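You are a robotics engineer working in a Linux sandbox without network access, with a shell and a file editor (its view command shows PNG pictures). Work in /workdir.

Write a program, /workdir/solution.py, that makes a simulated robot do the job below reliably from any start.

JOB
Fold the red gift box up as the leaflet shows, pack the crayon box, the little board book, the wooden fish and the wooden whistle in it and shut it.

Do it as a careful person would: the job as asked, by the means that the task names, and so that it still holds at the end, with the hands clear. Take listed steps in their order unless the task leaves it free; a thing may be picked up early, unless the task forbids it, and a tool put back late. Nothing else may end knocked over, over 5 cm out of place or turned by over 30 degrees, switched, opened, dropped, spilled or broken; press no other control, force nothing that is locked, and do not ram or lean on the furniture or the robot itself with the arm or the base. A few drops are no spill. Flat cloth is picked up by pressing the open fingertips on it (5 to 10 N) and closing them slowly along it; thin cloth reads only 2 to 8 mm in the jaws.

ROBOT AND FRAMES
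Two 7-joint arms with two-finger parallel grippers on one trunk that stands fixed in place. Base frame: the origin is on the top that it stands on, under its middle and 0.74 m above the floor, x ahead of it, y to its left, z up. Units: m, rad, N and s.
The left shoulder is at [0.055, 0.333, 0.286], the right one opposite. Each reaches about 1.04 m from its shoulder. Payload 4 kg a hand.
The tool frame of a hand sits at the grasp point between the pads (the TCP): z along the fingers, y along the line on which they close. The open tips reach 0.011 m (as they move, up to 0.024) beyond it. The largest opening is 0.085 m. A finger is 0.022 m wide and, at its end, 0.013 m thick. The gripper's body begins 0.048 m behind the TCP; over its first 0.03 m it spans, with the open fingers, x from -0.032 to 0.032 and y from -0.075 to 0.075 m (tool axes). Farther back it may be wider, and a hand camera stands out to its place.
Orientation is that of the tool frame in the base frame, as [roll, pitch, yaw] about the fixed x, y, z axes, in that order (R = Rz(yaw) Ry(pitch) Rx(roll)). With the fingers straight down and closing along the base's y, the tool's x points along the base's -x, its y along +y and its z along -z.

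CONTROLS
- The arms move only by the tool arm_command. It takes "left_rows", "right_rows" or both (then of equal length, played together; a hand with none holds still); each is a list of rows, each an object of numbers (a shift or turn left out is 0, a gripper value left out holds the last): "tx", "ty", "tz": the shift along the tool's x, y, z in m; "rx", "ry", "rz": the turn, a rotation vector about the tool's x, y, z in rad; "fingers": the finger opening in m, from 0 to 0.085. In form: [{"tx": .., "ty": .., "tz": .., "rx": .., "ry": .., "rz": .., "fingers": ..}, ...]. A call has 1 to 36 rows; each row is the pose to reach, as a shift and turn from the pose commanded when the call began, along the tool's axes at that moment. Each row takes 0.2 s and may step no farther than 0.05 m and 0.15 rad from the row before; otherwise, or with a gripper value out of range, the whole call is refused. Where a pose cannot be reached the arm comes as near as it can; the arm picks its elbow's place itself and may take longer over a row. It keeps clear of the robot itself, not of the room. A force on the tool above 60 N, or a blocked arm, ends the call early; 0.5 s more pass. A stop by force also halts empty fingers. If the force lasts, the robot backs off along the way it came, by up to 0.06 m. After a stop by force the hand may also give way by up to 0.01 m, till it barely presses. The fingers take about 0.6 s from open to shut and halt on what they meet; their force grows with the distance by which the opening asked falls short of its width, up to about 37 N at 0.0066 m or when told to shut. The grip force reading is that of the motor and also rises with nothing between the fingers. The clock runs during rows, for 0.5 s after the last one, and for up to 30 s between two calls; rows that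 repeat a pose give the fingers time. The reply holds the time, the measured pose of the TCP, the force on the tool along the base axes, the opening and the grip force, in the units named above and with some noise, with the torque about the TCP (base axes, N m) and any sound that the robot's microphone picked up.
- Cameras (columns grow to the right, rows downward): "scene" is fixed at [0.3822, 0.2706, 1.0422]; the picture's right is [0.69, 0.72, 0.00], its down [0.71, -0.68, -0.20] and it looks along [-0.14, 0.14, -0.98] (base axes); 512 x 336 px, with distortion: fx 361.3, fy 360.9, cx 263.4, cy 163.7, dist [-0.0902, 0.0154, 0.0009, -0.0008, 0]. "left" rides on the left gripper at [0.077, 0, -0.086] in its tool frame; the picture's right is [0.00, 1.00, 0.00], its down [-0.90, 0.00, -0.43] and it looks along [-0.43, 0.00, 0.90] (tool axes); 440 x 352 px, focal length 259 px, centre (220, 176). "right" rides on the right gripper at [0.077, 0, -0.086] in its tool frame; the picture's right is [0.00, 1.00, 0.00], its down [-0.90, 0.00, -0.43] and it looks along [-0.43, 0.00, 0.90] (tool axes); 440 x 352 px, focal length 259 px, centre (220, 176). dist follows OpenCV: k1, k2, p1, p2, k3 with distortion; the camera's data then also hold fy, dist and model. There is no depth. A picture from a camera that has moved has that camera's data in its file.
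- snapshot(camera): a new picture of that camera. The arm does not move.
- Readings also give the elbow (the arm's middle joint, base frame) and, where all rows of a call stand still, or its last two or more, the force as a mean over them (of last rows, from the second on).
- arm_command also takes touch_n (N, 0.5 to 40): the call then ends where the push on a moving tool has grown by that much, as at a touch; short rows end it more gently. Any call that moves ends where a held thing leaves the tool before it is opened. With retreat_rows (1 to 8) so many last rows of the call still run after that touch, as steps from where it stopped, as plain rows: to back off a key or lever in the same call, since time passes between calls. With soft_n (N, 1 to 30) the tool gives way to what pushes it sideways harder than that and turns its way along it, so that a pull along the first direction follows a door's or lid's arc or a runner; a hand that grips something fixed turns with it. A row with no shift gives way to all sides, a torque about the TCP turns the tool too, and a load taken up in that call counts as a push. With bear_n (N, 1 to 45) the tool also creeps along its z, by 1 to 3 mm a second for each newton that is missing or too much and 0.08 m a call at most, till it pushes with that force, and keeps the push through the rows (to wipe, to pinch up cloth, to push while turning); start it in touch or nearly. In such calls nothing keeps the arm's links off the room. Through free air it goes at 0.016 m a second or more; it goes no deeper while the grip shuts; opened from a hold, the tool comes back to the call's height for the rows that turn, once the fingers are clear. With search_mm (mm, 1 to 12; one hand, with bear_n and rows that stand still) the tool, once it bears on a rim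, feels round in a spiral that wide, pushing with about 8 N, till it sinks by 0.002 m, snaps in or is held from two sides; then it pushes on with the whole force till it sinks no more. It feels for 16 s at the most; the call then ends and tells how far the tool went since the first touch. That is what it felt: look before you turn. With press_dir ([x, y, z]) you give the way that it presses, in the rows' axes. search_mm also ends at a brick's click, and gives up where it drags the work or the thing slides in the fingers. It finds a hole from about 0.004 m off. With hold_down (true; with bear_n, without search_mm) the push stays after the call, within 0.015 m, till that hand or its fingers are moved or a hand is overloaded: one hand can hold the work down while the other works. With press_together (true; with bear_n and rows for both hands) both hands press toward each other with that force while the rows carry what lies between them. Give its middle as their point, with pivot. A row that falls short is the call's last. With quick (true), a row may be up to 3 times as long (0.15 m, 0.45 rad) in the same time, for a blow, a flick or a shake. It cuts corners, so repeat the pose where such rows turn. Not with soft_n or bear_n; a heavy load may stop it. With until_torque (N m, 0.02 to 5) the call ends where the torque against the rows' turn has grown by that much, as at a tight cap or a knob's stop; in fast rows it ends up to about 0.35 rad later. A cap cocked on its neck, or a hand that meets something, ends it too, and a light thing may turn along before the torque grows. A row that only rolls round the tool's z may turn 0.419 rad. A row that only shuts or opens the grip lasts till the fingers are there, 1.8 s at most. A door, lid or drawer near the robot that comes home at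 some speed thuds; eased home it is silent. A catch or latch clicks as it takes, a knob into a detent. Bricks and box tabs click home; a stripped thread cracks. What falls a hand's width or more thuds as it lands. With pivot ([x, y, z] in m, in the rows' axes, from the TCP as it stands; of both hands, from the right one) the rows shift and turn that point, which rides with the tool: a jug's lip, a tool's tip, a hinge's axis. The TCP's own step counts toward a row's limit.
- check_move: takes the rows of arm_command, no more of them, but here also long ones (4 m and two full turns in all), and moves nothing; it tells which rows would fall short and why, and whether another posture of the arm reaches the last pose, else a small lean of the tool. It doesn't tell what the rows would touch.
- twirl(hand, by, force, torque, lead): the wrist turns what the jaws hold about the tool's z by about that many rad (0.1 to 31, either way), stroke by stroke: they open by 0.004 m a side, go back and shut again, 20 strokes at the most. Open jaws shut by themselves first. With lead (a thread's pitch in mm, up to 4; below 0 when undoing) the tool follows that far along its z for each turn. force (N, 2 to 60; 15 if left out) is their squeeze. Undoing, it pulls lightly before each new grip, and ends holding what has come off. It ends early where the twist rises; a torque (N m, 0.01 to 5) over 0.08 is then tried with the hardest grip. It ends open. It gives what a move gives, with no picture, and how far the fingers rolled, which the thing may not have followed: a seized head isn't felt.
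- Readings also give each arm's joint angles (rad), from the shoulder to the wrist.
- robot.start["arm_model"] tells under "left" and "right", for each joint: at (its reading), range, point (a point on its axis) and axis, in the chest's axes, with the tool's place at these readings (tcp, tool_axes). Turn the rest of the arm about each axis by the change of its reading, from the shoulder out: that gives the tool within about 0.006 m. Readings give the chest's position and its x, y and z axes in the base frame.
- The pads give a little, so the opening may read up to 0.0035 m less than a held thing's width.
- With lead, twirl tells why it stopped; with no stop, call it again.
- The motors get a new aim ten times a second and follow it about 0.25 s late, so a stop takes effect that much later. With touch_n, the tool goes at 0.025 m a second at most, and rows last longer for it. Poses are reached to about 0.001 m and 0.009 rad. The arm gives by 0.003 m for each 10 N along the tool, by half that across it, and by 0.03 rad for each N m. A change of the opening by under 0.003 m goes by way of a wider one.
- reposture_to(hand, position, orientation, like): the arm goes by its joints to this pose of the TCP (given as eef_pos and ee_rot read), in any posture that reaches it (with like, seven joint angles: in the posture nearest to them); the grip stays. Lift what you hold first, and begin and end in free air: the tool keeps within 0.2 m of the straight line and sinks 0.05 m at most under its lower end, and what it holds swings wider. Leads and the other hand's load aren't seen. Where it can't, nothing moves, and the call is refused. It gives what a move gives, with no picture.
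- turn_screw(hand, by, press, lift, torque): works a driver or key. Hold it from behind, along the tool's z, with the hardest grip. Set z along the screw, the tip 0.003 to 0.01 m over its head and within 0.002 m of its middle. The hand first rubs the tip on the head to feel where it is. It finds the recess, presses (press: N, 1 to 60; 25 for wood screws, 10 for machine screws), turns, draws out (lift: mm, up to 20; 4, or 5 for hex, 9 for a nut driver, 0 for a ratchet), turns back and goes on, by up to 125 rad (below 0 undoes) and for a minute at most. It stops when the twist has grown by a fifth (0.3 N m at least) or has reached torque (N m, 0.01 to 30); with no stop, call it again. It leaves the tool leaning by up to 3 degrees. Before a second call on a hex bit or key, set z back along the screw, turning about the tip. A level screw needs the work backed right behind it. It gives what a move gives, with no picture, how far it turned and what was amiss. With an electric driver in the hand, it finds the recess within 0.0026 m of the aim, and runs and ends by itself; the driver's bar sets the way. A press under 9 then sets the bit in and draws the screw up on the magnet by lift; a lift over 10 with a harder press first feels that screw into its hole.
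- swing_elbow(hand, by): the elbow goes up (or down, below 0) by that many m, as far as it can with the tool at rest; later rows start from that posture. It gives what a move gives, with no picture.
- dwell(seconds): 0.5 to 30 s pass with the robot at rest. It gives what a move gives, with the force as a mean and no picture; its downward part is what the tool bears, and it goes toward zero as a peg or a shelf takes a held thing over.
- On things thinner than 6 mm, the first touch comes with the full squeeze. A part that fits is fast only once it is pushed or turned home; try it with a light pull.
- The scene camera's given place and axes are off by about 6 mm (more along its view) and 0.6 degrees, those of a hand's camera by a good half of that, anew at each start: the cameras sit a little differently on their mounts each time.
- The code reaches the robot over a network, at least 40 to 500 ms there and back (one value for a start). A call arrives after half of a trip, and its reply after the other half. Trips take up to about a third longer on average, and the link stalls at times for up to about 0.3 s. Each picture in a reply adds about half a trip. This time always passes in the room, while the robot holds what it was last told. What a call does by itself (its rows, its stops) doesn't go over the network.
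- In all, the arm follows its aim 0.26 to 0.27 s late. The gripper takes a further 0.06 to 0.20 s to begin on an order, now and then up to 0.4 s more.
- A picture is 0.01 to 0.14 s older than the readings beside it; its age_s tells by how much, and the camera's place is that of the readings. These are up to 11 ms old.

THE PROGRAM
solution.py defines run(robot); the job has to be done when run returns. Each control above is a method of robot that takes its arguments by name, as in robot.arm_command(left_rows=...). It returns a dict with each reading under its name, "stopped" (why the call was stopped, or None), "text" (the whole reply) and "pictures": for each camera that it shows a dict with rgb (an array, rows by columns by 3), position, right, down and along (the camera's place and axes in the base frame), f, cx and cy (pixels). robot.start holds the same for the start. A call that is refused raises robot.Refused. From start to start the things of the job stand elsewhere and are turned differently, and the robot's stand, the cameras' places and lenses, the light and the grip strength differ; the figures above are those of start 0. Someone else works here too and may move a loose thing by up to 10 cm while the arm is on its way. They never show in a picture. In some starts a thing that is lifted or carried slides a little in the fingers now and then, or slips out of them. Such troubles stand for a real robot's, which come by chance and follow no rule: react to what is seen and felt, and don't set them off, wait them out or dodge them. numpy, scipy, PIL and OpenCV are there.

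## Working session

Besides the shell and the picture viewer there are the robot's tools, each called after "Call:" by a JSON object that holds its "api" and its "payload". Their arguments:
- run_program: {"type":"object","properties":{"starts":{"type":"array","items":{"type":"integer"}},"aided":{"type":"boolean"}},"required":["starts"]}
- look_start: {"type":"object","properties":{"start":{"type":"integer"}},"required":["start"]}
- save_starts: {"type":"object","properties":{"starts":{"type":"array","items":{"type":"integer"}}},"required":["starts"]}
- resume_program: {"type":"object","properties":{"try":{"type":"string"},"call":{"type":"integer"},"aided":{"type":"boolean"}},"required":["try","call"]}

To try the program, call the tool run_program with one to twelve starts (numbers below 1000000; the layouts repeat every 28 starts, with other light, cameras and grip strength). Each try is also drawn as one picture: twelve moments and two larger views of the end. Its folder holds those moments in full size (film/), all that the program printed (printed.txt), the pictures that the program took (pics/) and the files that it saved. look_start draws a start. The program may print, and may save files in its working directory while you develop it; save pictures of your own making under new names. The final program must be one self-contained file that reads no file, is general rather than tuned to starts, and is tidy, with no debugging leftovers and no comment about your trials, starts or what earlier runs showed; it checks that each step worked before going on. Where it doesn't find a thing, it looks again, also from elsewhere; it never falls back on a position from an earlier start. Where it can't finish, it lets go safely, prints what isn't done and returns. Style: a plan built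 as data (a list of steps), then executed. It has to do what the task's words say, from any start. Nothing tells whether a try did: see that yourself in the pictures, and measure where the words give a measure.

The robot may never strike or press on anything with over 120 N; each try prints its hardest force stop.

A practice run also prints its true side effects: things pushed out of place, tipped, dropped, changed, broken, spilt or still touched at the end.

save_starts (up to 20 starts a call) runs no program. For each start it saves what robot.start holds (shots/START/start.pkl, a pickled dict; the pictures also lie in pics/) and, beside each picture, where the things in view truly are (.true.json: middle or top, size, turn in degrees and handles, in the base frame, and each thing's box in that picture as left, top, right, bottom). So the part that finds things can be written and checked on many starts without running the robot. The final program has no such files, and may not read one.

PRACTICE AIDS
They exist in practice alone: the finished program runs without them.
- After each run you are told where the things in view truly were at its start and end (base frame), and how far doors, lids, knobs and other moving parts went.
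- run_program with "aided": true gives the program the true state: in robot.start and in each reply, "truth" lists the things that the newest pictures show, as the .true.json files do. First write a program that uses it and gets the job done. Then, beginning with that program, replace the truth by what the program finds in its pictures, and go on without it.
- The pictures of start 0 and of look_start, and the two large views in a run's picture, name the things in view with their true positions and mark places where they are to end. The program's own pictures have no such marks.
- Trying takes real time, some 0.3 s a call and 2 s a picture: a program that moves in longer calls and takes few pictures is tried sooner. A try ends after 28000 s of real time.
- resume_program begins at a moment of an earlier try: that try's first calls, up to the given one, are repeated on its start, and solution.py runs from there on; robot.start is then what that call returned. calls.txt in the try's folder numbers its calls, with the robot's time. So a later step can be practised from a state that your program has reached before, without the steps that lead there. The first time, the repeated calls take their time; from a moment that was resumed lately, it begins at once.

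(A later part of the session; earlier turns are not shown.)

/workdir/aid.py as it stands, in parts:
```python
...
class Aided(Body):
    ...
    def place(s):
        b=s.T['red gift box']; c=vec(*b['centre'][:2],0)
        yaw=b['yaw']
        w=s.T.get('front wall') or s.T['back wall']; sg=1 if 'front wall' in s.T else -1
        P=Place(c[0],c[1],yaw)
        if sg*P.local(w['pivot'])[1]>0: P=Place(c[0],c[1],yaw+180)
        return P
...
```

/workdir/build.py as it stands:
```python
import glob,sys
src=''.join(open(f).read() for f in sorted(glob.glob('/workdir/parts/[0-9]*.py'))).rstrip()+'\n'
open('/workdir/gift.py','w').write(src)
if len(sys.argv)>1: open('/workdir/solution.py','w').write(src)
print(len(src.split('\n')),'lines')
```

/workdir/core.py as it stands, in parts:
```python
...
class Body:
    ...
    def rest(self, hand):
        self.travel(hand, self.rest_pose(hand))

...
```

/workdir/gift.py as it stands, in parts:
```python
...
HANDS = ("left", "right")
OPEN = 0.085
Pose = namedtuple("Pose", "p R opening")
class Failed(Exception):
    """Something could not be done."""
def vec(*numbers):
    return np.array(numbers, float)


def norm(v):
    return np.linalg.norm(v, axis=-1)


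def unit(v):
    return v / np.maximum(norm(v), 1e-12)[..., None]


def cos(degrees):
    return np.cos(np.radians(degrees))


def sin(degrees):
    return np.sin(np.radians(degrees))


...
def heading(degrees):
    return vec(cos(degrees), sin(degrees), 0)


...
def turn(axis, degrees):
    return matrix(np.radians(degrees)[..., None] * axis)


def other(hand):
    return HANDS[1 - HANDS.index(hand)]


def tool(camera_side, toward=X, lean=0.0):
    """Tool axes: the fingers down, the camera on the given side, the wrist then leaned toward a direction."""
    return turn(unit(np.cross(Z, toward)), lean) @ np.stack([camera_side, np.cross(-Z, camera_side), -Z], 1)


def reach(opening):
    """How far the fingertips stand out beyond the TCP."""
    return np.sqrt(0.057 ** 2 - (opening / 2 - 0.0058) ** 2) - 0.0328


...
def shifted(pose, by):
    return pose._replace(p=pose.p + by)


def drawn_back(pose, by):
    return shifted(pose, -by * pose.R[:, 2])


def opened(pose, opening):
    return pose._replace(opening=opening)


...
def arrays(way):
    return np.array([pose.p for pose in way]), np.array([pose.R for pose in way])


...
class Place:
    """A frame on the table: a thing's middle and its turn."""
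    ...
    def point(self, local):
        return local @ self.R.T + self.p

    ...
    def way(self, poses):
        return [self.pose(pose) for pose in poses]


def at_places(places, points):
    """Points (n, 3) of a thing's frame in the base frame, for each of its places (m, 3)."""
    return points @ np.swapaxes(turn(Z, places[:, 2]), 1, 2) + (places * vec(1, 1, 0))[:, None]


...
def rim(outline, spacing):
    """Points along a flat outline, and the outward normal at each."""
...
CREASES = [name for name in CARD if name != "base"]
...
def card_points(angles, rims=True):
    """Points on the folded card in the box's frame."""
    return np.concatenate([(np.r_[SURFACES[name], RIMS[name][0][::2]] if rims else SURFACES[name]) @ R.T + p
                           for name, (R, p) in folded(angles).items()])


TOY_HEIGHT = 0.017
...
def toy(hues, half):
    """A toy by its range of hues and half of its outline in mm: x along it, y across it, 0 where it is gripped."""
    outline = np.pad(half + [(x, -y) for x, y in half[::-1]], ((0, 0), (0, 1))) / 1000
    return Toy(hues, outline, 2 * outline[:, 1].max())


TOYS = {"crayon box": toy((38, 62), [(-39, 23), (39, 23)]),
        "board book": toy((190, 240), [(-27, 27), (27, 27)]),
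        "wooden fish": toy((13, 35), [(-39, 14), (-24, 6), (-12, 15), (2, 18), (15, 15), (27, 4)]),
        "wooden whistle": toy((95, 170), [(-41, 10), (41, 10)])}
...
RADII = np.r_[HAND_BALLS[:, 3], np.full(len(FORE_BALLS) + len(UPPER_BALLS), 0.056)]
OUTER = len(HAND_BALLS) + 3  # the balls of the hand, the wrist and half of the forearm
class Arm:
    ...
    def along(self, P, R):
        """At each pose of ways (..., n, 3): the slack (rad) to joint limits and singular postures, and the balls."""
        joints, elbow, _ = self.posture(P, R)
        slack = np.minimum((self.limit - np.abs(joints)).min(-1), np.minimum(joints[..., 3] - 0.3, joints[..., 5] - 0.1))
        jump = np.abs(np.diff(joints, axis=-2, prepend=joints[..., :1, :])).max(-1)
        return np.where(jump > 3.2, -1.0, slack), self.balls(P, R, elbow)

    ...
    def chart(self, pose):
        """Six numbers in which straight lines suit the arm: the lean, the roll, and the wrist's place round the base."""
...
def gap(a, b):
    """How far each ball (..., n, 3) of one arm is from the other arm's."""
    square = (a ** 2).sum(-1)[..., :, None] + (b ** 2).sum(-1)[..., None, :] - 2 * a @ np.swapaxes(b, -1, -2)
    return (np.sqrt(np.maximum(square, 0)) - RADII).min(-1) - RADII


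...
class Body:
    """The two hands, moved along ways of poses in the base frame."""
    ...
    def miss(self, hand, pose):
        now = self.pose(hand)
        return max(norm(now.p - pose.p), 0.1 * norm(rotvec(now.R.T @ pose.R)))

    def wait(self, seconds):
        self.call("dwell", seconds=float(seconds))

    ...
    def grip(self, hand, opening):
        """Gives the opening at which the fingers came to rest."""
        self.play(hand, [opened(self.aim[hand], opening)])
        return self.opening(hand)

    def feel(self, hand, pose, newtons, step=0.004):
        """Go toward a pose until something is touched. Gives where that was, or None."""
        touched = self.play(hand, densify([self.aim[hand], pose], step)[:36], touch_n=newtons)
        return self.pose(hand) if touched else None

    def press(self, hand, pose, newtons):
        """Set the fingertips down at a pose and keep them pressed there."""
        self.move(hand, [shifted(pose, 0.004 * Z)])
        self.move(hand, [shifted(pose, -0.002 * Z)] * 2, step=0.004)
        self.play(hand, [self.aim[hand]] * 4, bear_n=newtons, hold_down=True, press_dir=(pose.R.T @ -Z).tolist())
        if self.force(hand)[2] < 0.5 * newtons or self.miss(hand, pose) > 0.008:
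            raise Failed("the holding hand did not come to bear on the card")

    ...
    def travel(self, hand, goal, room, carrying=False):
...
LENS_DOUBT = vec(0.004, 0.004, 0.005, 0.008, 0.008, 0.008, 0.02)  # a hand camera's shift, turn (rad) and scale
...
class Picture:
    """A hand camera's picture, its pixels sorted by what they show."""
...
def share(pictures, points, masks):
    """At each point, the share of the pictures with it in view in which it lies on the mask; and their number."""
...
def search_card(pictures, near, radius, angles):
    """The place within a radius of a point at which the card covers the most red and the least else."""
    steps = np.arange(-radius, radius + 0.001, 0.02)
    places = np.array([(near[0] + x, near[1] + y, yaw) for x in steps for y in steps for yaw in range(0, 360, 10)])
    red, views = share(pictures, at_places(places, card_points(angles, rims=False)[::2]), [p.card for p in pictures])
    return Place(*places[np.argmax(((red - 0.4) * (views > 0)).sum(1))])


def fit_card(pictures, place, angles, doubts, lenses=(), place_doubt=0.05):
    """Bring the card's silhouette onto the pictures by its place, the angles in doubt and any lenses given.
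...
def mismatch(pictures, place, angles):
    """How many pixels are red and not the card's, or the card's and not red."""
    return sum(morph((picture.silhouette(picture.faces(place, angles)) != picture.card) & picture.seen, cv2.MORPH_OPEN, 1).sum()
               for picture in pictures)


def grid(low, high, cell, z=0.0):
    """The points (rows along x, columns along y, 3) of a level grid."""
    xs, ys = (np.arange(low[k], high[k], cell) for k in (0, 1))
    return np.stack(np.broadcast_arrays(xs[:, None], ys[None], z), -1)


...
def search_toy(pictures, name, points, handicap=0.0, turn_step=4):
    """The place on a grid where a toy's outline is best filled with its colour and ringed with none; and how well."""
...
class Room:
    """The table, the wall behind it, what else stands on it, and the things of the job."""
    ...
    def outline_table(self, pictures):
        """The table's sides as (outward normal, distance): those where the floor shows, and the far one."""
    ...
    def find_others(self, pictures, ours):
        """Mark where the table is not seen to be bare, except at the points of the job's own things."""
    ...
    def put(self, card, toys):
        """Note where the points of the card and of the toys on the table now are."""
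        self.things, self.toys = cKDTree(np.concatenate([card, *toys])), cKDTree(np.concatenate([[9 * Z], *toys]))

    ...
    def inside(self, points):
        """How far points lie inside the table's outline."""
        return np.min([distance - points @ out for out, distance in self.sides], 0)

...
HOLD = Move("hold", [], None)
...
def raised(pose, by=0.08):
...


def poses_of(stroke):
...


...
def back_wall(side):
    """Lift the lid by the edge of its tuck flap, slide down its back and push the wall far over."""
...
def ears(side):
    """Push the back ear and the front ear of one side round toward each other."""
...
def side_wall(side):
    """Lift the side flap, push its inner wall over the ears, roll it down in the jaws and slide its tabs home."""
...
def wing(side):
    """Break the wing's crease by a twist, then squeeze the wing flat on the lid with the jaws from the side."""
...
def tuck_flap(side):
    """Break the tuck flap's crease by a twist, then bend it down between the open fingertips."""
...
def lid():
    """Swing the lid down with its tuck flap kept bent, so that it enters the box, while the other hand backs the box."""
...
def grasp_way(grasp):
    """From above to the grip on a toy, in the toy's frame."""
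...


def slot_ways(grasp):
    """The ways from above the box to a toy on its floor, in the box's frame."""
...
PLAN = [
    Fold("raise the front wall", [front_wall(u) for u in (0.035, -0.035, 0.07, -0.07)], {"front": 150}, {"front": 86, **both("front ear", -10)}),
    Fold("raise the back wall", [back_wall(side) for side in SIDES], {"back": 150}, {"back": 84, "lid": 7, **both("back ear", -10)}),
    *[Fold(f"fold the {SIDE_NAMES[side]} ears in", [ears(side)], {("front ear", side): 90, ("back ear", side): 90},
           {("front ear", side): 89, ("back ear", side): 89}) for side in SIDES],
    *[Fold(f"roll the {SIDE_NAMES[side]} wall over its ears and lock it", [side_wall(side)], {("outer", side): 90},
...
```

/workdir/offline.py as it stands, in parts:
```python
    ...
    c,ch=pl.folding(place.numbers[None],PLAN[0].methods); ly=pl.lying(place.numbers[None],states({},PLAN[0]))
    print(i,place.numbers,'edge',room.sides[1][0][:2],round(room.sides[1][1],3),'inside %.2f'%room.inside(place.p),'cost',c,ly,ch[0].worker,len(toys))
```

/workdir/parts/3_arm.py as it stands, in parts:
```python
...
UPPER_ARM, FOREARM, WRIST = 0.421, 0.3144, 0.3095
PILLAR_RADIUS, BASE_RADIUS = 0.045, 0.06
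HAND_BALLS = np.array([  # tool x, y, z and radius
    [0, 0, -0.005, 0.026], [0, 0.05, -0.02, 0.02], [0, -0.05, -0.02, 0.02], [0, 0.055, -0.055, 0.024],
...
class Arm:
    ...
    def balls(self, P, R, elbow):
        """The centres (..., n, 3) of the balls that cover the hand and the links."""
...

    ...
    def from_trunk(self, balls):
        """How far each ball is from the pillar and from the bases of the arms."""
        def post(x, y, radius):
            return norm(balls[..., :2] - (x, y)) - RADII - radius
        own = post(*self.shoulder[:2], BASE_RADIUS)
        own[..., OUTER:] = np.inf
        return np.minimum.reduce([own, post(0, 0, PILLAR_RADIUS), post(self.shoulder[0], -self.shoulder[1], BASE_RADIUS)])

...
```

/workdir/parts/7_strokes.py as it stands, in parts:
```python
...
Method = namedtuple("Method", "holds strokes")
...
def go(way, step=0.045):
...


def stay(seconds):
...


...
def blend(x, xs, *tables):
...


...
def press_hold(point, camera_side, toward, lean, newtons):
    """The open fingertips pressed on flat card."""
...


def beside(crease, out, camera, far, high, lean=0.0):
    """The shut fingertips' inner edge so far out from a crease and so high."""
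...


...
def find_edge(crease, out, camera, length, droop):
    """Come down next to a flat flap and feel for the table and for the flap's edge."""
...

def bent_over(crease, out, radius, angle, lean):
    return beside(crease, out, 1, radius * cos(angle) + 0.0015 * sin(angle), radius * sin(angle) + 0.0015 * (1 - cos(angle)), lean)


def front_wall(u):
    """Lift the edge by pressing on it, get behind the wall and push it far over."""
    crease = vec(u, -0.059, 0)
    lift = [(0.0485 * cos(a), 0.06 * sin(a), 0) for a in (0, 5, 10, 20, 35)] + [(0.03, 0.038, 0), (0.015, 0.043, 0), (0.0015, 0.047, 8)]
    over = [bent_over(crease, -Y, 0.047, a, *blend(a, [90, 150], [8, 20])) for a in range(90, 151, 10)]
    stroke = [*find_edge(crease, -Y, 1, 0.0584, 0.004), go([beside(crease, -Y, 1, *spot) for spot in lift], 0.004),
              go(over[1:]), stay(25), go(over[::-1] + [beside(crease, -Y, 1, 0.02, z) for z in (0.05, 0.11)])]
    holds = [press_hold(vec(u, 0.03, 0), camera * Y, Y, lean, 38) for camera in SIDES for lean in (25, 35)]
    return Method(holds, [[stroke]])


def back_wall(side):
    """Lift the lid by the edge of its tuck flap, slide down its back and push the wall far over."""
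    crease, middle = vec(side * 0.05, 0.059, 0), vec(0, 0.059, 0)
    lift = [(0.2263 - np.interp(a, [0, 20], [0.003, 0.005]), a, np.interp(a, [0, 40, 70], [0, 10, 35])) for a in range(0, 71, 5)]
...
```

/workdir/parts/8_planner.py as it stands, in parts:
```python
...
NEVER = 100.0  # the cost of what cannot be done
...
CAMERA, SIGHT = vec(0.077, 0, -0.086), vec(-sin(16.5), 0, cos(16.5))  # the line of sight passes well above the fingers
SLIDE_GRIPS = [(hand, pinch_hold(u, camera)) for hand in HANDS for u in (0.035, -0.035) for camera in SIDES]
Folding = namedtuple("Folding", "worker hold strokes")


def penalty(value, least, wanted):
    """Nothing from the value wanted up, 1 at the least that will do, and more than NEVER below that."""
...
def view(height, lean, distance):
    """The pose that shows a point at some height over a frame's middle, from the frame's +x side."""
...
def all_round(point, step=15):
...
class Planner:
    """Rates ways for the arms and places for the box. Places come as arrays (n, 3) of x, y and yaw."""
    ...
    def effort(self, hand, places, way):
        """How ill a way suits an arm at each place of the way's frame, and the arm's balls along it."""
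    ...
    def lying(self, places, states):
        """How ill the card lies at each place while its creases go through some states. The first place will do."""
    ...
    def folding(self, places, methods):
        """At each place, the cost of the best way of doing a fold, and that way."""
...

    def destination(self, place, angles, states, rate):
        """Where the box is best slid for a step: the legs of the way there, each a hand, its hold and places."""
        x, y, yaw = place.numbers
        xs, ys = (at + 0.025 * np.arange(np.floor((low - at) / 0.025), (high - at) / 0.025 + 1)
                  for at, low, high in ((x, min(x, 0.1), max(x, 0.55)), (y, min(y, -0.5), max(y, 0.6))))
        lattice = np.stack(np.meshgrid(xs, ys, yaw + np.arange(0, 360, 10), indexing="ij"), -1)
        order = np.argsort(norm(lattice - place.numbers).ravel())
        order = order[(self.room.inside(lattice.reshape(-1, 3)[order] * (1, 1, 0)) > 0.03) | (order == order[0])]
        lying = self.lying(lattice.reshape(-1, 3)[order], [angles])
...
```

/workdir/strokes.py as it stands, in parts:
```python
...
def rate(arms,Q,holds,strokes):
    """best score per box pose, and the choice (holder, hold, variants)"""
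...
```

View /workdir/v/a.png

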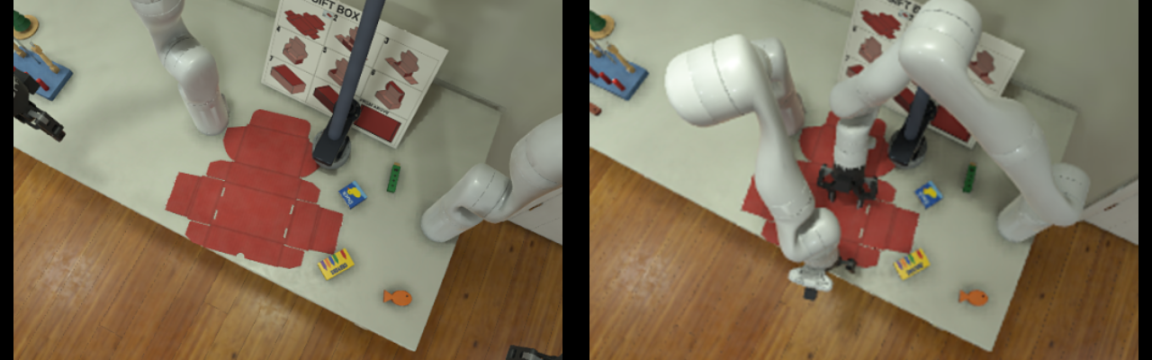

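```bash
cd /workdir && python - <<'E'
p='parts/3_arm.py'; s=open(p).read()
s=s.replace("PILLAR_RADIUS, BASE_RADIUS = 0.045, 0.06\n","BASE_RADIUS = 0.052\n")
s=s.replace('''        return np.minimum.reduce([own, post(0, 0, PILLAR_RADIUS), post(''','''        pillar = post(0, 0, np.interp(balls[..., 2], [0.15, 0.22], [0.05, 0.022]))
        return np.minimum.reduce([own, pillar, post(''')
open(p,'w').write(s)
p='parts/7_strokes.py'; s=open(p).read()
s=s.replace('''def front_wall(u):
    """Lift the edge by pressing on it, get behind the wall and push it far over."""
    crease = vec(u, -0.059, 0)
    lift = [(0.0485 * cos(a), 0.06 * sin(a), 0) for a in (0, 5, 10, 20, 35)] + [(0.03, 0.038, 0), (0.015, 0.043, 0), (0.0015, 0.047, 8)]
    over = [bent_over(crease, -Y, 0.047, a, *blend(a, [90, 150], [8, 20])) for a in range(90, 151, 10)]
    stroke = [*find_edge(crease, -Y, 1, 0.0584, 0.004), go([beside(crease, -Y, 1, *spot) for spot in lift], 0.004),
              go(over[1:]), stay(25), go(over[::-1] + [beside(crease, -Y, 1, 0.02, z) for z in (0.05, 0.11)])]
    holds = [press_hold(vec(u, 0.03, 0), camera * Y, Y, lean, 38) for camera in SIDES for lean in (25, 35)]
    return Method(holds, [[stroke]])
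''','''def front_wall(u):
    """Lift the edge by pressing on it, get behind the wall and push it far over."""
    crease = vec(u, -0.059, 0)

    def stroke(camera, lean):
        lift = [(0.0485 * cos(a), 0.06 * sin(a), 0) for a in (0, 5, 10, 20, 35)] + [(0.03, 0.038, 0), (0.015, 0.043, 0), (0.0015, 0.047, 8)]
        over = [bent_over(crease, -Y, 0.047, a, np.interp(a, [90, 150], [8, lean]), camera) for a in range(90, 151, 10)]
        return [*find_edge(crease, -Y, camera, 0.0584, 0.004), go([beside(crease, -Y, camera, *spot) for spot in lift], 0.004),
                go(over[1:]), stay(25), go(over[::-1] + [beside(crease, -Y, camera, 0.02, z) for z in (0.05, 0.11)])]

    holds = [press_hold(vec(u, 0.035 + 0.035 * abs(cos(a)), 0), camera * heading(a), heading(a), lean, 38)
             for a in range(0, 181, 30) for camera in SIDES for lean in (0, 15, 30)]
    return Method(holds, [[stroke(1, 20), stroke(1, 32), stroke(-1, 32)]])
''')
s=s.replace('''def bent_over(crease, out, radius, angle, lean):
    return beside(crease, out, 1, radius''','''def bent_over(crease, out, radius, angle, lean, camera=1):
    return beside(crease, out, camera, radius''')
open(p,'w').write(s)
s=open('offline.py').read()
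s=s.replace("print(i,place.numbers,'edge',room.sides[1][0][:2],round(room.sides[1][1],3),'inside %.2f'%room.inside(place.p),'cost',c,ly,ch[0].worker,len(toys))",
"""m=[m for m in PLAN[0].methods if any(h is ch[0].hold for h in m.holds)][0]; k=[h is ch[0].hold for h in m.holds].index(True); v=[x is ch[0].strokes[0] for x in m.strokes[0]].index(True)
    print(i,place.numbers,'inside %.2f'%room.inside(place.p),'cost',c,ly,ch[0].worker,'u %.3f'%ch[0].strokes[0][0].way[0].p[0],'az',k//6*30,'cam',k//3%2,'lean',k%3*15,'stroke',v,'%.1fs'%(time.time()-t))""")
open('offline.py','w').write(s)
E
python build.py; python offline.py
```

```text
1140 lines
0 [ 0.251  0.256 70.   ] inside 0.16 cost [0.925] [0.] left u -0.070 az 180 cam 1 lean 15 stroke 1 1.1s
1 [ 0.215 -0.202 96.   ] inside 0.16 cost [0.247] [0.307] right u 0.070 az 60 cam 0 lean 0 stroke 1 1.0s
2 [ 0.289  0.162 51.   ] inside 0.14 cost [0.076] [0.082] left u -0.035 az 150 cam 0 lean 15 stroke 0 1.0s
3 [ 0.259  0.295 60.   ] inside 0.16 cost [0.771] [0.] right u 0.035 az 0 cam 0 lean 30 stroke 1 1.0s
4 [ 0.275  0.271 87.   ] inside 0.14 cost [0.461] [0.02] left u -0.070 az 60 cam 0 lean 0 stroke 1 1.0s
5 [  0.292   0.297 -45.   ] inside 0.18 cost [0.121] [0.988] right u 0.035 az 90 cam 0 lean 30 stroke 0 1.0s
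6 [ 0.205 -0.218 78.   ] inside 0.27 cost [1.578] [101.476] right u 0.035 az 0 cam 0 lean 30 stroke 2 0.8s
7 [  0.233  -0.231 101.   ] inside 0.12 cost [0.558] [0.035] right u 0.070 az 60 cam 0 lean 0 stroke 1 0.9s
8 [  0.25    0.284 116.   ] inside 0.15 cost [0.406] [0.012] left u -0.035 az 90 cam 0 lean 15 stroke 1 0.8s
9 [ 0.314  0.353 67.   ] inside 0.16 cost [0.86] [0.] left u 0.035 az 180 cam 1 lean 30 stroke 0 1.1s
10 [ 0.215  0.261 79.   ] inside 0.16 cost [1.447] [0.272] right u -0.070 az 180 cam 0 lean 30 stroke 0 1.0s
11 [ 0.241  0.261 72.   ] inside 0.18 cost [0.993] [0.] right u -0.070 az 180 cam 0 lean 30 stroke 1 1.0s
12 [ 0.345  0.333 88.   ] inside 0.12 cost [0.322] [0.05] left u -0.035 az 150 cam 1 lean 15 stroke 1 1.0s
13 [ 0.237  0.236 72.   ] inside 0.13 cost [0.778] [0.498] right u -0.070 az 180 cam 0 lean 30 stroke 1 1.0s
14 [   0.156   -0.137 -117.   ] inside 0.21 cost [106.178] [0.257] left u -0.070 az 120 cam 0 lean 30 stroke 2 0.8s
15 [  0.26    0.231 118.   ] inside 0.16 cost [0.303] [0.] left u -0.035 az 60 cam 0 lean 0 stroke 1 1.0s
16 [  0.298   0.322 113.   ] inside 0.17 cost [0.092] [0.] left u -0.070 az 90 cam 0 lean 15 stroke 1 1.0s
17 [  0.25    0.256 121.   ] inside 0.17 cost [0.267] [0.] left u -0.070 az 60 cam 0 lean 15 stroke 0 1.0s
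18 [ 0.238 -0.1   74.   ] inside 0.14 cost [0.3] [1.113] left u 0.070 az 30 cam 0 lean 15 stroke 0 1.0s
19 [ 0.19  -0.132 74.   ] inside 0.19 cost [0.41] [0.018] right u 0.070 az 120 cam 0 lean 0 stroke 1 0.8s
20 [   0.182   -0.143 -167.   ] inside 0.19 cost [101.165] [0.326] left u -0.070 az 180 cam 0 lean 30 stroke 1 0.7s
21 [ 0.236  0.277 59.   ] inside 0.13 cost [1.119] [0.07] right u 0.070 az 0 cam 0 lean 30 stroke 1 0.9s
22 [ 0.183 -0.099 59.   ] inside 0.19 cost [0.263] [0.] left u 0.070 az 60 cam 0 lean 15 stroke 0 0.6s
23 [  0.286   0.222 100.   ] inside 0.18 cost [0.06] [0.] left u -0.070 az 60 cam 0 lean 15 stroke 0 0.7s
24 [  0.237  -0.106 101.   ] inside 0.13 cost [0.052] [1.452] right u 0.070 az 150 cam 0 lean 15 stroke 0 0.7s
25 [ 0.257 -0.177 74.   ] inside 0.12 cost [0.388] [0.05] right u 0.070 az 120 cam 0 lean 15 stroke 0 0.9s
26 [ 0.162  0.135 28.   ] inside 0.21 cost [1.846] [102.068] right u 0.070 az 0 cam 0 lean 30 stroke 2 1.0s
27 [ 0.174 -0.157  9.   ] inside 0.21 cost [101.016] [102.034] left u 0.070 az 90 cam 0 lean 0 stroke 0 0.9s
```

```bash
cd /workdir && for r in 008 009 010 011 012 013 014; do echo "== $r"; head -c 900 runs/${r}_start24/printed.txt; done; ls runs/010_start24
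```

```text
== 008
Traceback (most recent call last):
  File "solution.py", line 11, in run
    b.rep('left',P+A(0,0.23,0.03)-R@CAM,R)
    ~~~~~^^^^^^^^^^^^^^^^^^^^^^^^^^^^^^^^^
  File "/workdir/dev.py", line 66, in rep
    return s.call('reposture_to',hand=h,position=[float(v) for v in p],orientation=rpy(R),**k)
           ~~~~~~^^^^^^^^^^^^^^^^^^^^^^^^^^^^^^^^^^^^^^^^^^^^^^^^^^^^^^^^^^^^^^^^^^^^^^^^^^^^^
  File "/workdir/dev.py", line 30, in call
    return s.note(getattr(s.r,name)(**k))
                  ~~~~~~~~~~~~~~~~~^^^^^
[ 0.176  -0.0476  0.0287] [-0.4  4.6 19.8]
table [-0.0454 -0.1365  0.0241] [0.1489 0.3989 0.18  ]
1 [-0.0448 -0.1344  0.0241] [ 0.1006 -0.1112 -0.05  ] [  0.238  -0.106   0.002 101.      0.   ] {}
2 [-0.046  -0.1319  0.0244] [-0.2538 -0.2053  0.22  ] [  0.238  -0.106   0.002 101.      0.   ] {}
3 [-0.0453 -0.1309  0.0248] [ 0.0434 -0.4057  0.03  ] [  0.238  -0.106   0.002 101.      0.   ] {}
4 [-0.0458 -0.1292  0.0246] [-0.2436 -2.4587  0.29  ] [  0.237  -0.107   0.002 101.      0.   ] {}
5 [-0.0456 -0.1291  0.0242] [-1.8528 -5.1817  0.59  ] [  0.237  -0.107   0.002 101.      0.   ] {}
0.002 [-0.0464 -0.1274  0.0259] [-2.4   -5.167  0.04 ] [  0.236  -0.107   0.002 101.      0.   ] {'fw': 2}
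0.004 [-0.0456 -0.127   0.0275] [-2.755  -5.5258 -0.75  ] [  0.236  -0.108   0.002 100.      0.   ] {'fw': 2}
0.008 [-0.0447 -0.1248  0.0318] [ 0.132  -0.1072  0.06  ] [  0.235  -0.108   0.002 100.   == 010
edge [-0.0449 -0.1288  0.0239] [-1.1207  0.5235 -0.6   ]
0.002 [4, 10, 20, 30] [-0.0446 -0.1185  0.054 ] [0.0136 1.118  0.3   ] [  0.237  -0.107   0.002 101.      0.   ] {'fw': 1}
{'fw': 1}
{'fw': 1}
== 011
edge 0.085 4 [-0.0448 -0.1197  0.0002] [1.4669 0.7336 1.4   ]
   pushed [-0.0447 -0.1177  0.0003] [-0.5044 -1.0225 -0.3   ]
   [2, 4] [-0.0451 -0.1173  0.0035] [-0.8288 -2.6913 -0.8   ] [  0.238  -0.107   0.002 101.      0.   ] {'fw': 3}
   [7, 12] [-0.0443 -0.1138  0.0132] [-0.2345 -0.1582  0.    ] [  0.238  -0.107   0.002 101.      0.   ] {}
   [20, 30] [-0.0459 -0.1093  0.0302] [-0.3708 -0.3354  0.1   ] [  0.238  -0.107   0.002 101.      0.   ] {}
edge 0.085 10 [-0.0438 -0.1205  0.0009] [ 0.5699 -0.2126  2.2   ]
   pushed [-0.0444 -0.1193  0.001 ] [ 0.4418 -1.9196  2.8   ]
   [2, 4] [-0.0441 -0.1157  0.0047] [0.6271 0.0818 0.4   ] [  0.238  -0.108   0.002 101.      0.   ] {}
   [7, 12] [-0.0429 -0.1163  0.0142] [-0.0736 -0.9025  0.    ] [  0.238  -0.108   0.002 101.      0.   ] {}
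   [20, 30] [-0.0441 -0.1094  0.0307] [ 0.8262 -0.4662  0.5   ] [  0.238  -0.108   0.002 101.      0.   ]== 012
[-0.3  0.2  0.1  2.3  4.1  1.8]
[0. 0. 0.] [-0.3  0.1  0.   2.3  4.1  3.8]
[2. 0. 0.] [0.3 0.1 0.2 2.3 4.1 1.8]
[2. 0. 0.] [ 0.3 -0.3  0.2  2.3  4.1  1.8]
[-2.  0.  0.] [-0.4  0.1  0.1  3.2  4.3  2.8]
[-2.  0.  0.] [ 0.4 -0.4  0.1  3.2  4.3  2.8]
[ 0.  0. -2.] [ 0.6 -0.4  0.1  2.3  4.1  1.8]
[ 0.  0. -2.] [-0.1 -0.7 -0.1  1.3  3.9  1.8]
[ 0.  0. 20.] [ 0.5 -0.6  0.1  2.6  2.1  3.8]
[0. 0. 0.] [-0.3 -0.8  0.2  2.3  4.1  3.8]
[ 0. 20.  0.] [-0.1 -1.   0.2  1.3  3.9  3.8]
[0. 0. 0.] [-0.1 -1.1  0.3  2.3  4.1  3.8]
[  0. -20.   0.] [-0.1 -0.9  0.3  4.2  4.5  3.8]
down [-0.0439 -0.1231 -0.    ] [ 0.0028 -0.5099  0.2   ]
edge 0.085 3 [-0.0454 -0.1164  0.0008] [-1.5129 -6.7351 -0.1   ]
   [-0.0444 -0.1079  0.0205] [-0.1936 -0.4717 -0.4   ] [  0.237  -0.108   0.002 100.      0.   ] {} None
down [-0.0438 -0.1214  0.0002] [ 0.643   0.1913 -0.3   ]
edge 0.085 3 [-0.0471 -0.1136  0.0008] [ -6.1272 -== 013
down [ -45.5 -121.9   -0.2] [-0.2  1.3  0.7] -0.0
 push [ -45.2 -118.2   -0.2] [ 1.2 -1.2  3.2] -0.0
 rise [ -45.4 -117.3    1.8] [-1.4 -0.9 -0.8] 1.6
 back [ -44.7 -122.6    1.8] [0.3 0.1 0.3] 1.3
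 down [ -44.7 -122.3   -0.3] [-0.2  0.2  1.2] 1.3
 push [ -45.3 -117.8   -0.1] [-0.3 -2.2  2.6] 1.3
 rise [ -46.  -116.6    4.2] [-0.2 -1.8  0.1] 3.8
 back [ -45.5 -121.2    3.8] [-0.6 -0.2  0.2] 0.9
 down [ -45.1 -121.7   -0.2] [ 0.4  0.9 -0.5] 0.9
 push [ -45.5 -116.6    0.1] [-0.1 -0.3  0. ] 0.9
 rise [ -45.8 -115.6    9.9] [-0.3 -0.4  0. ] 1.1
 back [ -45.5 -120.4    9. ] [ 0.6 -0.   0.4] 1.1
 down [ -45.2 -120.5    0.1] [ 0.2 -0.4 -0.5] 1.1
 push [ -45.4 -116.4   -0.1] [ 0.4 -1.   1.3] 1.1
 rise [ -45.3 -112.9   14.3] [-0.7  1.   0. ] 0.4
 back [ -45.2 -119.1   14.6] [ 0.3  0.  -0.8] 0.4
 down [ -44.6 -118.9    0.2] [0.1 0.5 0.3] 0.4
[  0.237  -0.107   0.002 101.      0.   ]
== 014
down [ -45.2 -121.7   -0. ] [-1.3  1.3  0.7] -0.0
down [ -45.2 -122.1   -0. ] [0.37 0.47 0.67] -0.0 0.0851
push [ -45.2 -118.3    0.2] [ 0.21 -0.21  0.9 ] -0.0 0.0851
push [ -45.  -117.3   -0.2] [-1.36 -2.32  2.1 ] -0.0 0.0851
push [ -46.  -116.8   -0.1] [-0.92 -3.86  1.83] -0.0 0.0851
rise [ -46.3 -116.2    0.8] [-1.74 -3.79 -0.01] 0.7 0.0851
rise [ -46.6 -115.8    2.4] [-3.04 -4.81 -0.6 ] 2.3 0.0851
rise [ -46.2 -115.5    4.1] [-2.47 -3.8  -0.64] 3.7 0.0851
rise [ -46.7 -114.9    5. ] [-2.15 -4.21 -1.16] 4.4 0.0851
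rise [ -45.2 -113.3    7.2] [-0.14  0.17  0.02] 0.5 0.0851
rise [ -45.3 -113.1    8.5] [-0.3   0.27  0.11] 0.5 0.0851
calls.txt
film
film.png
pics
printed.txt
solution.py
```

```bash
cd /workdir && python - <<'E'
p='parts/8_planner.py'; s=open(p).read()
s=s.replace('''Folding = namedtuple("Folding", "worker hold strokes")
''','''Folding = namedtuple("Folding", "worker hold strokes")
Packing = namedtuple("Packing", "hand grasp way")
''')
s=s.replace('''    def destination(self, place''','''    def pickups(self, toy, choices, obstacles):
        """The ways of taking up a toy at a place that suit an arm and keep off the obstacles: (cost, hand, grasp)."""
        found = []
        for grasp in choices:
            way = grasp_way(grasp)
            p, R, opening = toy.pose(way[1])
            fingers = [p + R @ vec(x, side * (opening / 2 + 0.005), reach(opening) - 0.006) for x in (-0.006, 0.006) for side in SIDES]
            for hand in HANDS:
                cost, balls = self.effort(hand, toy.numbers[None], way)
                cost += penalty(obstacles.query(fingers)[0].min(), 0.007, 0.02)
                cost += penalty((obstacles.query(balls[0, :, 3:])[0] - RADII[3:]).min(), -0.003, 0.02)
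                found.append((cost[0] + 0.01 * abs(grasp.tilt), hand, grasp))
        return [option for option in found if option[0] < NEVER]

    def packing(self, places, pickups):
        """At each place of the box, the cost of the best way of putting a toy in, and that way."""
        best, choices = np.full(len(places), np.inf), [None] * len(places)
        for taking, hand, grasp in pickups:
            for way in slot_ways(grasp):
                cost = taking + self.effort(hand, places, way)[0]
                for k in np.flatnonzero(cost < best):
                    best[k], choices[k] = cost[k], Packing(hand, grasp, way)
        return best, choices

    def viewpoint(self, target, poses, hands, dislike):
        """The hand and the pose from which a point on the table is best seen. dislike rates the sides seen from."""
        options, places = [], all_round(target)
        for pose in poses:
            sight = at_places(places, np.linspace(0, 1, 8)[:, None] * (pose.p + pose.R @ CAMERA))
            hidden = np.maximum(0.18 - norm(sight[:, :, None, :2] - self.room.posts[:, :2]).min((1, 2)), 0) / 0.09
            for hand in hands:
                cost = self.effort(hand, places, [pose])[0] + hidden ** 2 + dislike(places[:, 2])
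                options.append((cost.min(), hand, Place(*places[cost.argmin()]).pose(pose)))
        cost, hand, pose = min(options, key=lambda option: option[0])
        if cost > NEVER:
            raise Failed("no hand can look there")
        return hand, pose

    def resting(self, hand, now, avoid):
        """A pose high over the table, near the present one, in which an arm keeps away from the other's balls."""
        places, options = all_round(self.arm[hand].shoulder), []
        for far in (0.24, 0.32, 0.42):
            pose = Pose(vec(far, 0, 0.34), tool(X), now.opening)
            cost, balls = self.effort(hand, places, [pose])
            cost += 3 * penalty(gap(balls, avoid).min((1, 2)), -0.2, 0.08) ** 0.5 + 0.3 * norm(balls[:, 0, 0] - now.p)
            cost += 0.5 * (1 - cos(places[:, 2]))
            options.append((cost.min(), Place(*places[cost.argmin()]).pose(pose)))
        return min(options, key=lambda option: option[0])[1]

    def destination(self, place''')
open(p,'w').write(s)
p='parts/9_job.py'; s=open(p).read()
open('parts/9b_plan.py','w').write(s)
E
rm parts/9_job.py; cat > parts/9a_job.py <<'E'
# ------------------------------------------------------------------------------------------------ the job
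BOX_VIEWS = [view(0.04, lean, 0.39) for lean in (20, 8)]
TABLE_VIEWS = [view(0, lean, 0.43) for lean in (-12, 5)]
WELL_FITTED, TOY_SEEN = 0.75, 0.3


def toy_points(name, place):
    return place.point(np.r_[rim(TOYS[name].outline, 0.008)[0], [0 * Z]] + TOY_HEIGHT * Z)


class Eyes:
    """What is known of the table and the things on it, and the looking that keeps it up to date."""

    def __init__(self, body):
        self.body = body
        self.room = Room(np.array([0.01 * X] + [arm.shoulder * (1, 1, 0) for arm in body.arm.values()]))
        self.planner = Planner(body.arm, self.room)
        self.lens = {hand: np.zeros(len(LENS_DOUBT)) for hand in HANDS}
        self.place, self.angles, self.toys = None, {}, {}
        self.overview, self.ours = [], []

    def note(self):
        self.room.put(self.place.point(card_points(self.angles)), [toy_points(*toy) for toy in self.toys.items()])

    def make_room(self, hand, way):
        """Take the other hand out of the way of these poses."""
        idle, arm = other(hand), self.body.arm[hand]
        balls = arm.along(*arrays(way + [self.body.aim[hand]]))[1]
        if gap(balls[:-1], self.body.balls(idle)).min() < 0.05:
            self.body.travel(idle, self.planner.resting(idle, self.body.aim[idle], balls), self.room)

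    def photograph(self, hand):
        posts = [post + z * Z for post in self.room.posts for z in np.arange(0.02, 0.4, 0.04)]
        balls = np.r_[posts, self.body.balls(other(hand)), self.body.balls(hand)[OUTER:]]
        return Picture(self.body.picture(hand), self.lens[hand], balls, np.r_[np.full(len(posts), 0.046), RADII, RADII[OUTER:]])

    def photograph_at(self, target, poses, hands=HANDS, dislike=np.zeros_like):
        hand, pose = self.planner.viewpoint(target, poses, hands, dislike)
        self.make_room(hand, [shifted(pose, ahead * pose.R @ SIGHT) for ahead in (0, 0.1, 0.2)])
        self.body.travel(hand, opened(pose, self.body.aim[hand].opening), self.room)
        return self.photograph(hand)

    def look_round(self):
        """Lift the hands where they are and turn their cameras all round."""
        for hand in HANDS:
            p, R, _ = self.body.aim[hand]
            self.body.move(hand, [Pose(vec(p[0], p[1], max(p[2], 0.34)), R, OPEN)])
        for hand in HANDS:
            start = self.body.aim[hand]
            roll = np.degrees(self.body.arm[hand].chart(start)[2])
            for goal in np.linspace(130, -130, 5) * (1 if roll > 0 else -1):
                self.body.move(hand, [start._replace(R=turn(Z, goal - roll) @ start.R)])
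                self.overview.append(self.photograph(hand))

    def sweep(self, near):
        """Pictures of one part of the table after another, the nearest to a point first."""
        spots = grid((-0.1, -0.9), (0.6, 0.91), 0.3).reshape(-1, 3)
        for spot in [near] + sorted(spots[self.room.inside(spots) > -0.05], key=lambda spot: norm(spot - near)):
            try:
                yield self.photograph_at(spot, TABLE_VIEWS)
            except Failed as trouble:
                print(f"Looking at the table: {trouble}")

    def spot_card(self, pictures):
        """Seek the card about the largest patch of red that the pictures agree on."""
        red, views = share(pictures, self.room.points, [picture.card for picture in pictures])
        patches, _ = ndimage.label((red > 0.5) & (self.room.inside(self.room.points) > -0.15))
        sizes = np.bincount(patches.ravel(), minlength=2)[1:]
        if sizes.max() < 100:
            return None
        middle = self.room.points[patches == 1 + sizes.argmax()].mean(0)
        place, _, quality = fit_card(pictures, search_card(pictures, middle, 0.12, self.angles), self.angles, {})
        return place if quality > 0.4 else None

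    def seek_card(self, near):
        pictures = []
        for picture in self.sweep(near):
            pictures.append(picture)
            place = self.spot_card(pictures)
            if place:
                return place
        raise Failed("the box was not found")

    def spot_toy(self, pictures, name, near, radius):
        """Seek a toy on the table within some distance of a point: roughly at first, then closely."""
        for cell, turn_step in ((0.004, 15), (0.001, 3)):
            points = grid(near - radius - 0.05, near + radius + 0.05, cell, 0.015)
            handicap = (self.room.inside(points) < 0.012) + 0.2 * norm(points - near) + (norm(points - near) > radius)
            place, score = search_toy(pictures, name, points, handicap, turn_step)
            near, radius = place.p + 0.015 * Z, 0.012
        return place if score > TOY_SEEN else None

    def map_others(self):
        self.ours += [toy_points(*toy) for toy in self.toys.items()]
        self.room.find_others(self.overview, np.concatenate(self.ours))
        self.note()

    def survey(self):
        """Find the table, the card, the toys and what else is there, and learn how the cameras sit."""
        self.look_round()
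        self.room.outline_table(self.overview)
        self.place = self.spot_card(self.overview) or self.seek_card(0.3 * X)
        self.place = fit_card(self.overview, self.place, {}, {}, list(self.lens.values()))[0]
        self.ours = [self.place.point(card_points({}))]
        toys = {name: self.spot_toy(self.overview, name, self.place.p, 0.75) for name in TOYS}
        self.toys = {name: place for name, place in toys.items() if place}
        self.map_others()
        near = []
        for hand in HANDS * 2:
            sides = [np.degrees(np.arctan2(*-picture.axes[1::-1, 1])) for picture in near[-2:-1]]
            near.append(self.photograph_at(self.place.p, BOX_VIEWS + TABLE_VIEWS, [hand], lambda a: sum(cos(a - side) for side in sides)))
        self.overview += near
        self.place, _, quality = fit_card(self.overview, self.place, {}, {}, list(self.lens.values()))
        if quality < WELL_FITTED:
            raise Failed("the card does not look as expected")
        self.map_others()

    def box_pictures(self):
        """Two pictures of the box, from its left and its right if the arms allow."""
        yaw = self.place.numbers[2]
        first = self.photograph_at(self.place.p, BOX_VIEWS, HANDS, lambda a: 0.6 * sin(a - yaw) ** 2)
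        side = np.degrees(np.arctan2(*(first.position - self.place.p)[1::-1]))
        return [first, self.photograph_at(self.place.p, BOX_VIEWS, HANDS, lambda a: 0.3 * sin(a - yaw) ** 2 + 1.5 * (1 + cos(a - side)))]

    def look(self, guesses=({},)):
        """Find the box anew. Gives the angles measured under that guess at its creases which suits the pictures best."""
        for attempt in range(3):
            pictures, fits = self.box_pictures(), []
            for rank, guess in enumerate(guesses):
                angles = {**self.angles, **guess}
                doubts = {name: 15 if name in guess else 5 if name in angles else 1 for name in CREASES}
                fit = fit_card(pictures, self.place, angles, doubts)
                if fit[2] < WELL_FITTED:
                    refit = fit_card(pictures, search_card(pictures, self.place.p, 0.14, angles), angles, doubts)
                    fit = max(fit, refit, key=lambda found: found[2])
                fits.append((mismatch(pictures, *fit[:2]) * (1 + 0.1 * rank) + 25 * rank, *fit))
            _, place, angles, quality = min(fits, key=lambda found: found[0])
            moved, self.place = norm(place.p - self.place.p), place if quality > 0.4 else self.seek_card(self.place.p)
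            self.note()
            if quality > WELL_FITTED and moved < 0.06:
                return angles
        raise Failed("the box does not look as expected")

    def still_there(self, hand):
        """Whether a picture from where a hand is agrees with the box's place."""
        picture = self.photograph(hand)
        return mismatch([picture], self.place, self.angles) < 0.12 * (picture.card & picture.seen).sum() + 300

    def find_toy(self, name):
        """Look for a toy where it was last seen, then all over the table."""
        near = self.toys.pop(name, self.place).p
        for picture in self.sweep(near):
            place = self.spot_toy([picture], name, picture.position * (1, 1, 0), 0.45)
            if place:
                self.toys[name] = place
                return self.map_others()
        raise Failed(f"the {name} was not found")


class Job:
    """The steps of the job. Each looks whether it has worked, and raises Failed if not."""

    def __init__(self, robot):
        self.body = Body(robot)
        self.eyes = Eyes(self.body)
        self.room, self.planner = self.eyes.room, self.eyes.planner

    def survey(self, step, again):
        self.eyes.survey()

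    def approach(self, hand, way, carrying=False):
        self.eyes.make_room(hand, way)
        self.body.travel(hand, way[0], self.room, carrying)

    def nip(self, hand):
        if not 0.001 < self.body.grip(hand, 0.0) < 0.007:
            raise Failed("the card is not between the fingers")

    def take_hold(self, hand, hold):
        above, pose = self.eyes.place.way(hold.way)
        self.body.travel(hand, above, self.room)
        if hold.verb == "stop":
            return self.body.move(hand, [pose], 0.01)
        if not self.eyes.still_there(hand):
            raise Failed("the box is not where it was")
        if hold.verb == "press":
            return self.body.press(hand, pose, hold.amount)
        self.body.move(hand, [drawn_back(pose, 0.05)])
        if self.body.feel(hand, pose, 5, 0.005):
            raise Failed("the fingers met something on their way down to the front wall")
        self.nip(hand)
        if hold.amount:
            self.body.move(hand, [opened(raised(pose, -hold.amount), 0.0)])

    def leave_hold(self, hand, hold):
        above, pose = self.eyes.place.way(hold.way)
        if hold.verb == "pinch":
            self.body.move(hand, [opened(pose, 0.0)])
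            self.body.grip(hand, pose.opening)
        self.body.move(hand, [above])

    def slide(self, hand, hold, places):
        """Take the box by its front wall and slide it through some places."""
        way = [place.pose(opened(raised(hold.way[1], 0.0003), 0.0)) for place in places]
        self.eyes.make_room(hand, self.eyes.place.way(hold.way) + way)
        self.take_hold(hand, hold)
        try:
            self.body.move(hand, way, 0.02, carrying=True)
        finally:
            self.eyes.place = places[int(np.argmin([self.body.miss(hand, pose) for pose in way]))]
            self.eyes.note()
        self.leave_hold(hand, hold)

    def bring_box(self, states, rate):
        """Slide the box to where a step suits the arms. Gives the way of doing the step there."""
        for attempt in range(4):
            here = self.eyes.place.numbers[None]
            cost, choices = rate(here)
            if cost[0] + self.planner.lying(here, states)[0] < (NEVER if attempt else 0.25):
                return choices[0]
            legs = self.planner.destination(self.eyes.place, self.eyes.angles, states, rate) if self.eyes.angles else []
            for leg in legs:
                self.slide(*leg)
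            if legs:
                self.eyes.look()
        raise Failed("the box could not be brought to a place that suits the arms")

    def feel_edge(self, hand, edge, droop):
        """Feel for the table and then for a flap's edge. Gives how far that is from where it was expected."""
        start = self.body.aim[hand]
        low = raised(start, edge.p[2] - droop - start.p[2])
        level = (self.body.feel(hand, low, 3) or low).p[2] + 0.0003 - edge.p[2]
        inward = unit(edge.p - low.p - droop * Z)
        if level > 0.002:
            raise Failed("the fingers came down on something")
        self.body.move(hand, [raised(low, droop + level)])
        touch = self.body.feel(hand, shifted(edge, 0.007 * inward + level * Z), 2, 0.002)
        if touch is None or abs((touch.p - edge.p) @ inward) > 0.006:
            raise Failed("the flap's edge was not where it was seen")
        return (touch.p - edge.p) @ inward * inward + level * Z

    def perform(self, folding):
        worker, holder, place = folding.worker, other(folding.worker), self.eyes.place
        held_late = any(move is HOLD for move in folding.strokes[0])
        if not held_late:
            self.eyes.make_room(holder, place.way(folding.hold.way))
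            self.take_hold(holder, folding.hold)
        for stroke in folding.strokes:
            way, offset, clicks = place.way(poses_of(stroke)), np.zeros(3), self.body.clicks
            if held_late:
                self.eyes.make_room(worker, way)
            self.body.travel(worker, way[0], self.room)
            for move in stroke:
                way = [shifted(pose, offset * (1, 1, np.clip(1.7 - pose.p[2] / 0.035, 0, 1))) for pose in place.way(move.way)]
                if move.verb in ("go", "click"):
                    self.body.move(worker, way, move.amount)
                if move.verb == "click" and self.body.clicks == clicks:
                    raise Failed("the wall's tabs did not click home")
                if move.verb == "stay":
                    self.body.wait(move.amount)
                if move.verb == "nip":
                    self.nip(worker)
                if move.verb == "edge":
                    offset = self.feel_edge(worker, way[0], move.amount)
                if move.verb == "hold":
                    self.take_hold(holder, folding.hold)
        self.eyes.angles.update(self.expected)
        self.eyes.note()
        self.eyes.make_room(holder, place.way(folding.hold.way))
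        self.leave_hold(holder, folding.hold)

    def folded_right(self, step, before):
        """Look whether the creases of a fold rest where they should."""
        guesses = [{name: before.get(name, 0) * (1 - t) + angle * t for name, angle in step.resting.items()} for t in (1, 0.5, 0)]
        angles = self.eyes.look(guesses)
        done = all(abs(angles[name] - angle) < step.tolerance for name, angle in step.resting.items())
        self.eyes.angles.update(step.resting if done else {name: angles[name] for name in step.resting})
        self.eyes.note()
        return done

    def fold(self, step, again):
        before = dict(self.eyes.angles)
        if again and self.folded_right(step, before):
            return
        states = [{**before, **{name: before.get(name, 0) * (1 - t) + angle * t for name, angle in step.furthest.items()}}
                  for t in (0, 0.1, 0.3, 0.6, 1)]
        self.expected = step.resting
        self.perform(self.bring_box(states, lambda places: self.planner.folding(places, step.methods)))
        if not self.folded_right(step, before):
            raise Failed("the card did not stay folded")

    def let_go(self):
        """Open the fingers a little and draw each hand back out of the work, the higher one first."""
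        for hand in sorted(HANDS, key=lambda hand: -self.body.pose(hand).p[2]):
            pose = self.body.pose(hand)
            try:
                if pose.p[2] < 0.24:
                    self.body.grip(hand, min(pose.opening + 0.02, OPEN))
                    self.body.move(hand, [drawn_back(self.body.aim[hand], 0.1)], 0.015)
            except Failed as trouble:
                print(f"Letting go: {trouble}")


E
python - <<'E'
p='/workdir/parts/9b_plan.py'; s=open(p).read()
s='''# ------------------------------------------------------------------------------------------------ the plan
Step = namedtuple("Step", "name action toy methods furthest resting tolerance", defaults=[None] * 5)
SIDE_NAMES = {1: "right", -1: "left"}
ATTEMPTS = 3


def fold(name, methods, furthest, resting, tolerance=20):
    """A fold: the ways of doing it, how far its creases are bent, and the angles at which they then rest."""
    return Step(name, Job.fold, None, methods, furthest, resting, tolerance)


def both(crease, angle):
    return {(crease, side): angle for side in SIDES}


PLAN = [
    Step("find the things", Job.survey),
    fold("raise the front wall", [front_wall(u) for u in (0.035, -0.035, 0.07, -0.07)], {"front": 150}, {"front": 86, **both("front ear", -10)}),
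    fold("raise the back wall", [back_wall(side) for side in SIDES], {"back": 150}, {"back": 83, "lid": 7, **both("back ear", -10)}),
    *[fold(f"fold the {SIDE_NAMES[side]} ears in", [ears(side)], {("front ear", side): 90, ("back ear", side): 90},
           {("front ear", side): 89, ("back ear", side): 89}, 30) for side in SIDES],
    *[fold(f"roll the {SIDE_NAMES[side]} wall over its ears and lock it", [side_wall(side)], {("outer", side): 90},
           {("outer", side): 90, ("top", side): 83, ("inner", side): 97}) for side in SIDES],
    *[fold(f"fold the lid's {SIDE_NAMES[side]} wing", [wing(side)], {("wing", side): 90}, {("wing", side): 98}) for side in SIDES],
    fold("fold the tuck flap", [tuck_flap(side) for side in SIDES], {"tuck": 110}, {"tuck": 68}),
    fold("shut the lid", [lid()], {"lid": 90}, {"lid": 91, "tuck": 89}, 8),
]


def carry_out(job, step):
    for attempt in range(ATTEMPTS):
        try:
            step.action(job, step, attempt > 0)
            return True
        except Failed as trouble:
            print(f"Could not {step.name}: {trouble}")
            job.let_go()
    return False


def run(robot):
    job = Job(robot)
    for number, step in enumerate(PLAN):
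        if not carry_out(job, step):
            print("Not done: " + "; ".join(step.name for step in PLAN[number:]))
            return
    print("The box is folded, packed and shut.")
'''
open(p,'w').write(s)
E
cd /workdir; python build.py; cat runs/044_start24/calls.txt | head -5; tail -n 5 runs/042_start24/calls.txt
```

```text
1519 lines
1 2.2 s arm_command
2 4.5 s arm_command
3 10.3 s arm_command
4 16.2 s arm_command
5 16.4 s snapshot
331 824.3 s dwell
332 825.4 s arm_command
333 829.5 s arm_command
334 834.0 s arm_command
335 834.1 s snapshot
```

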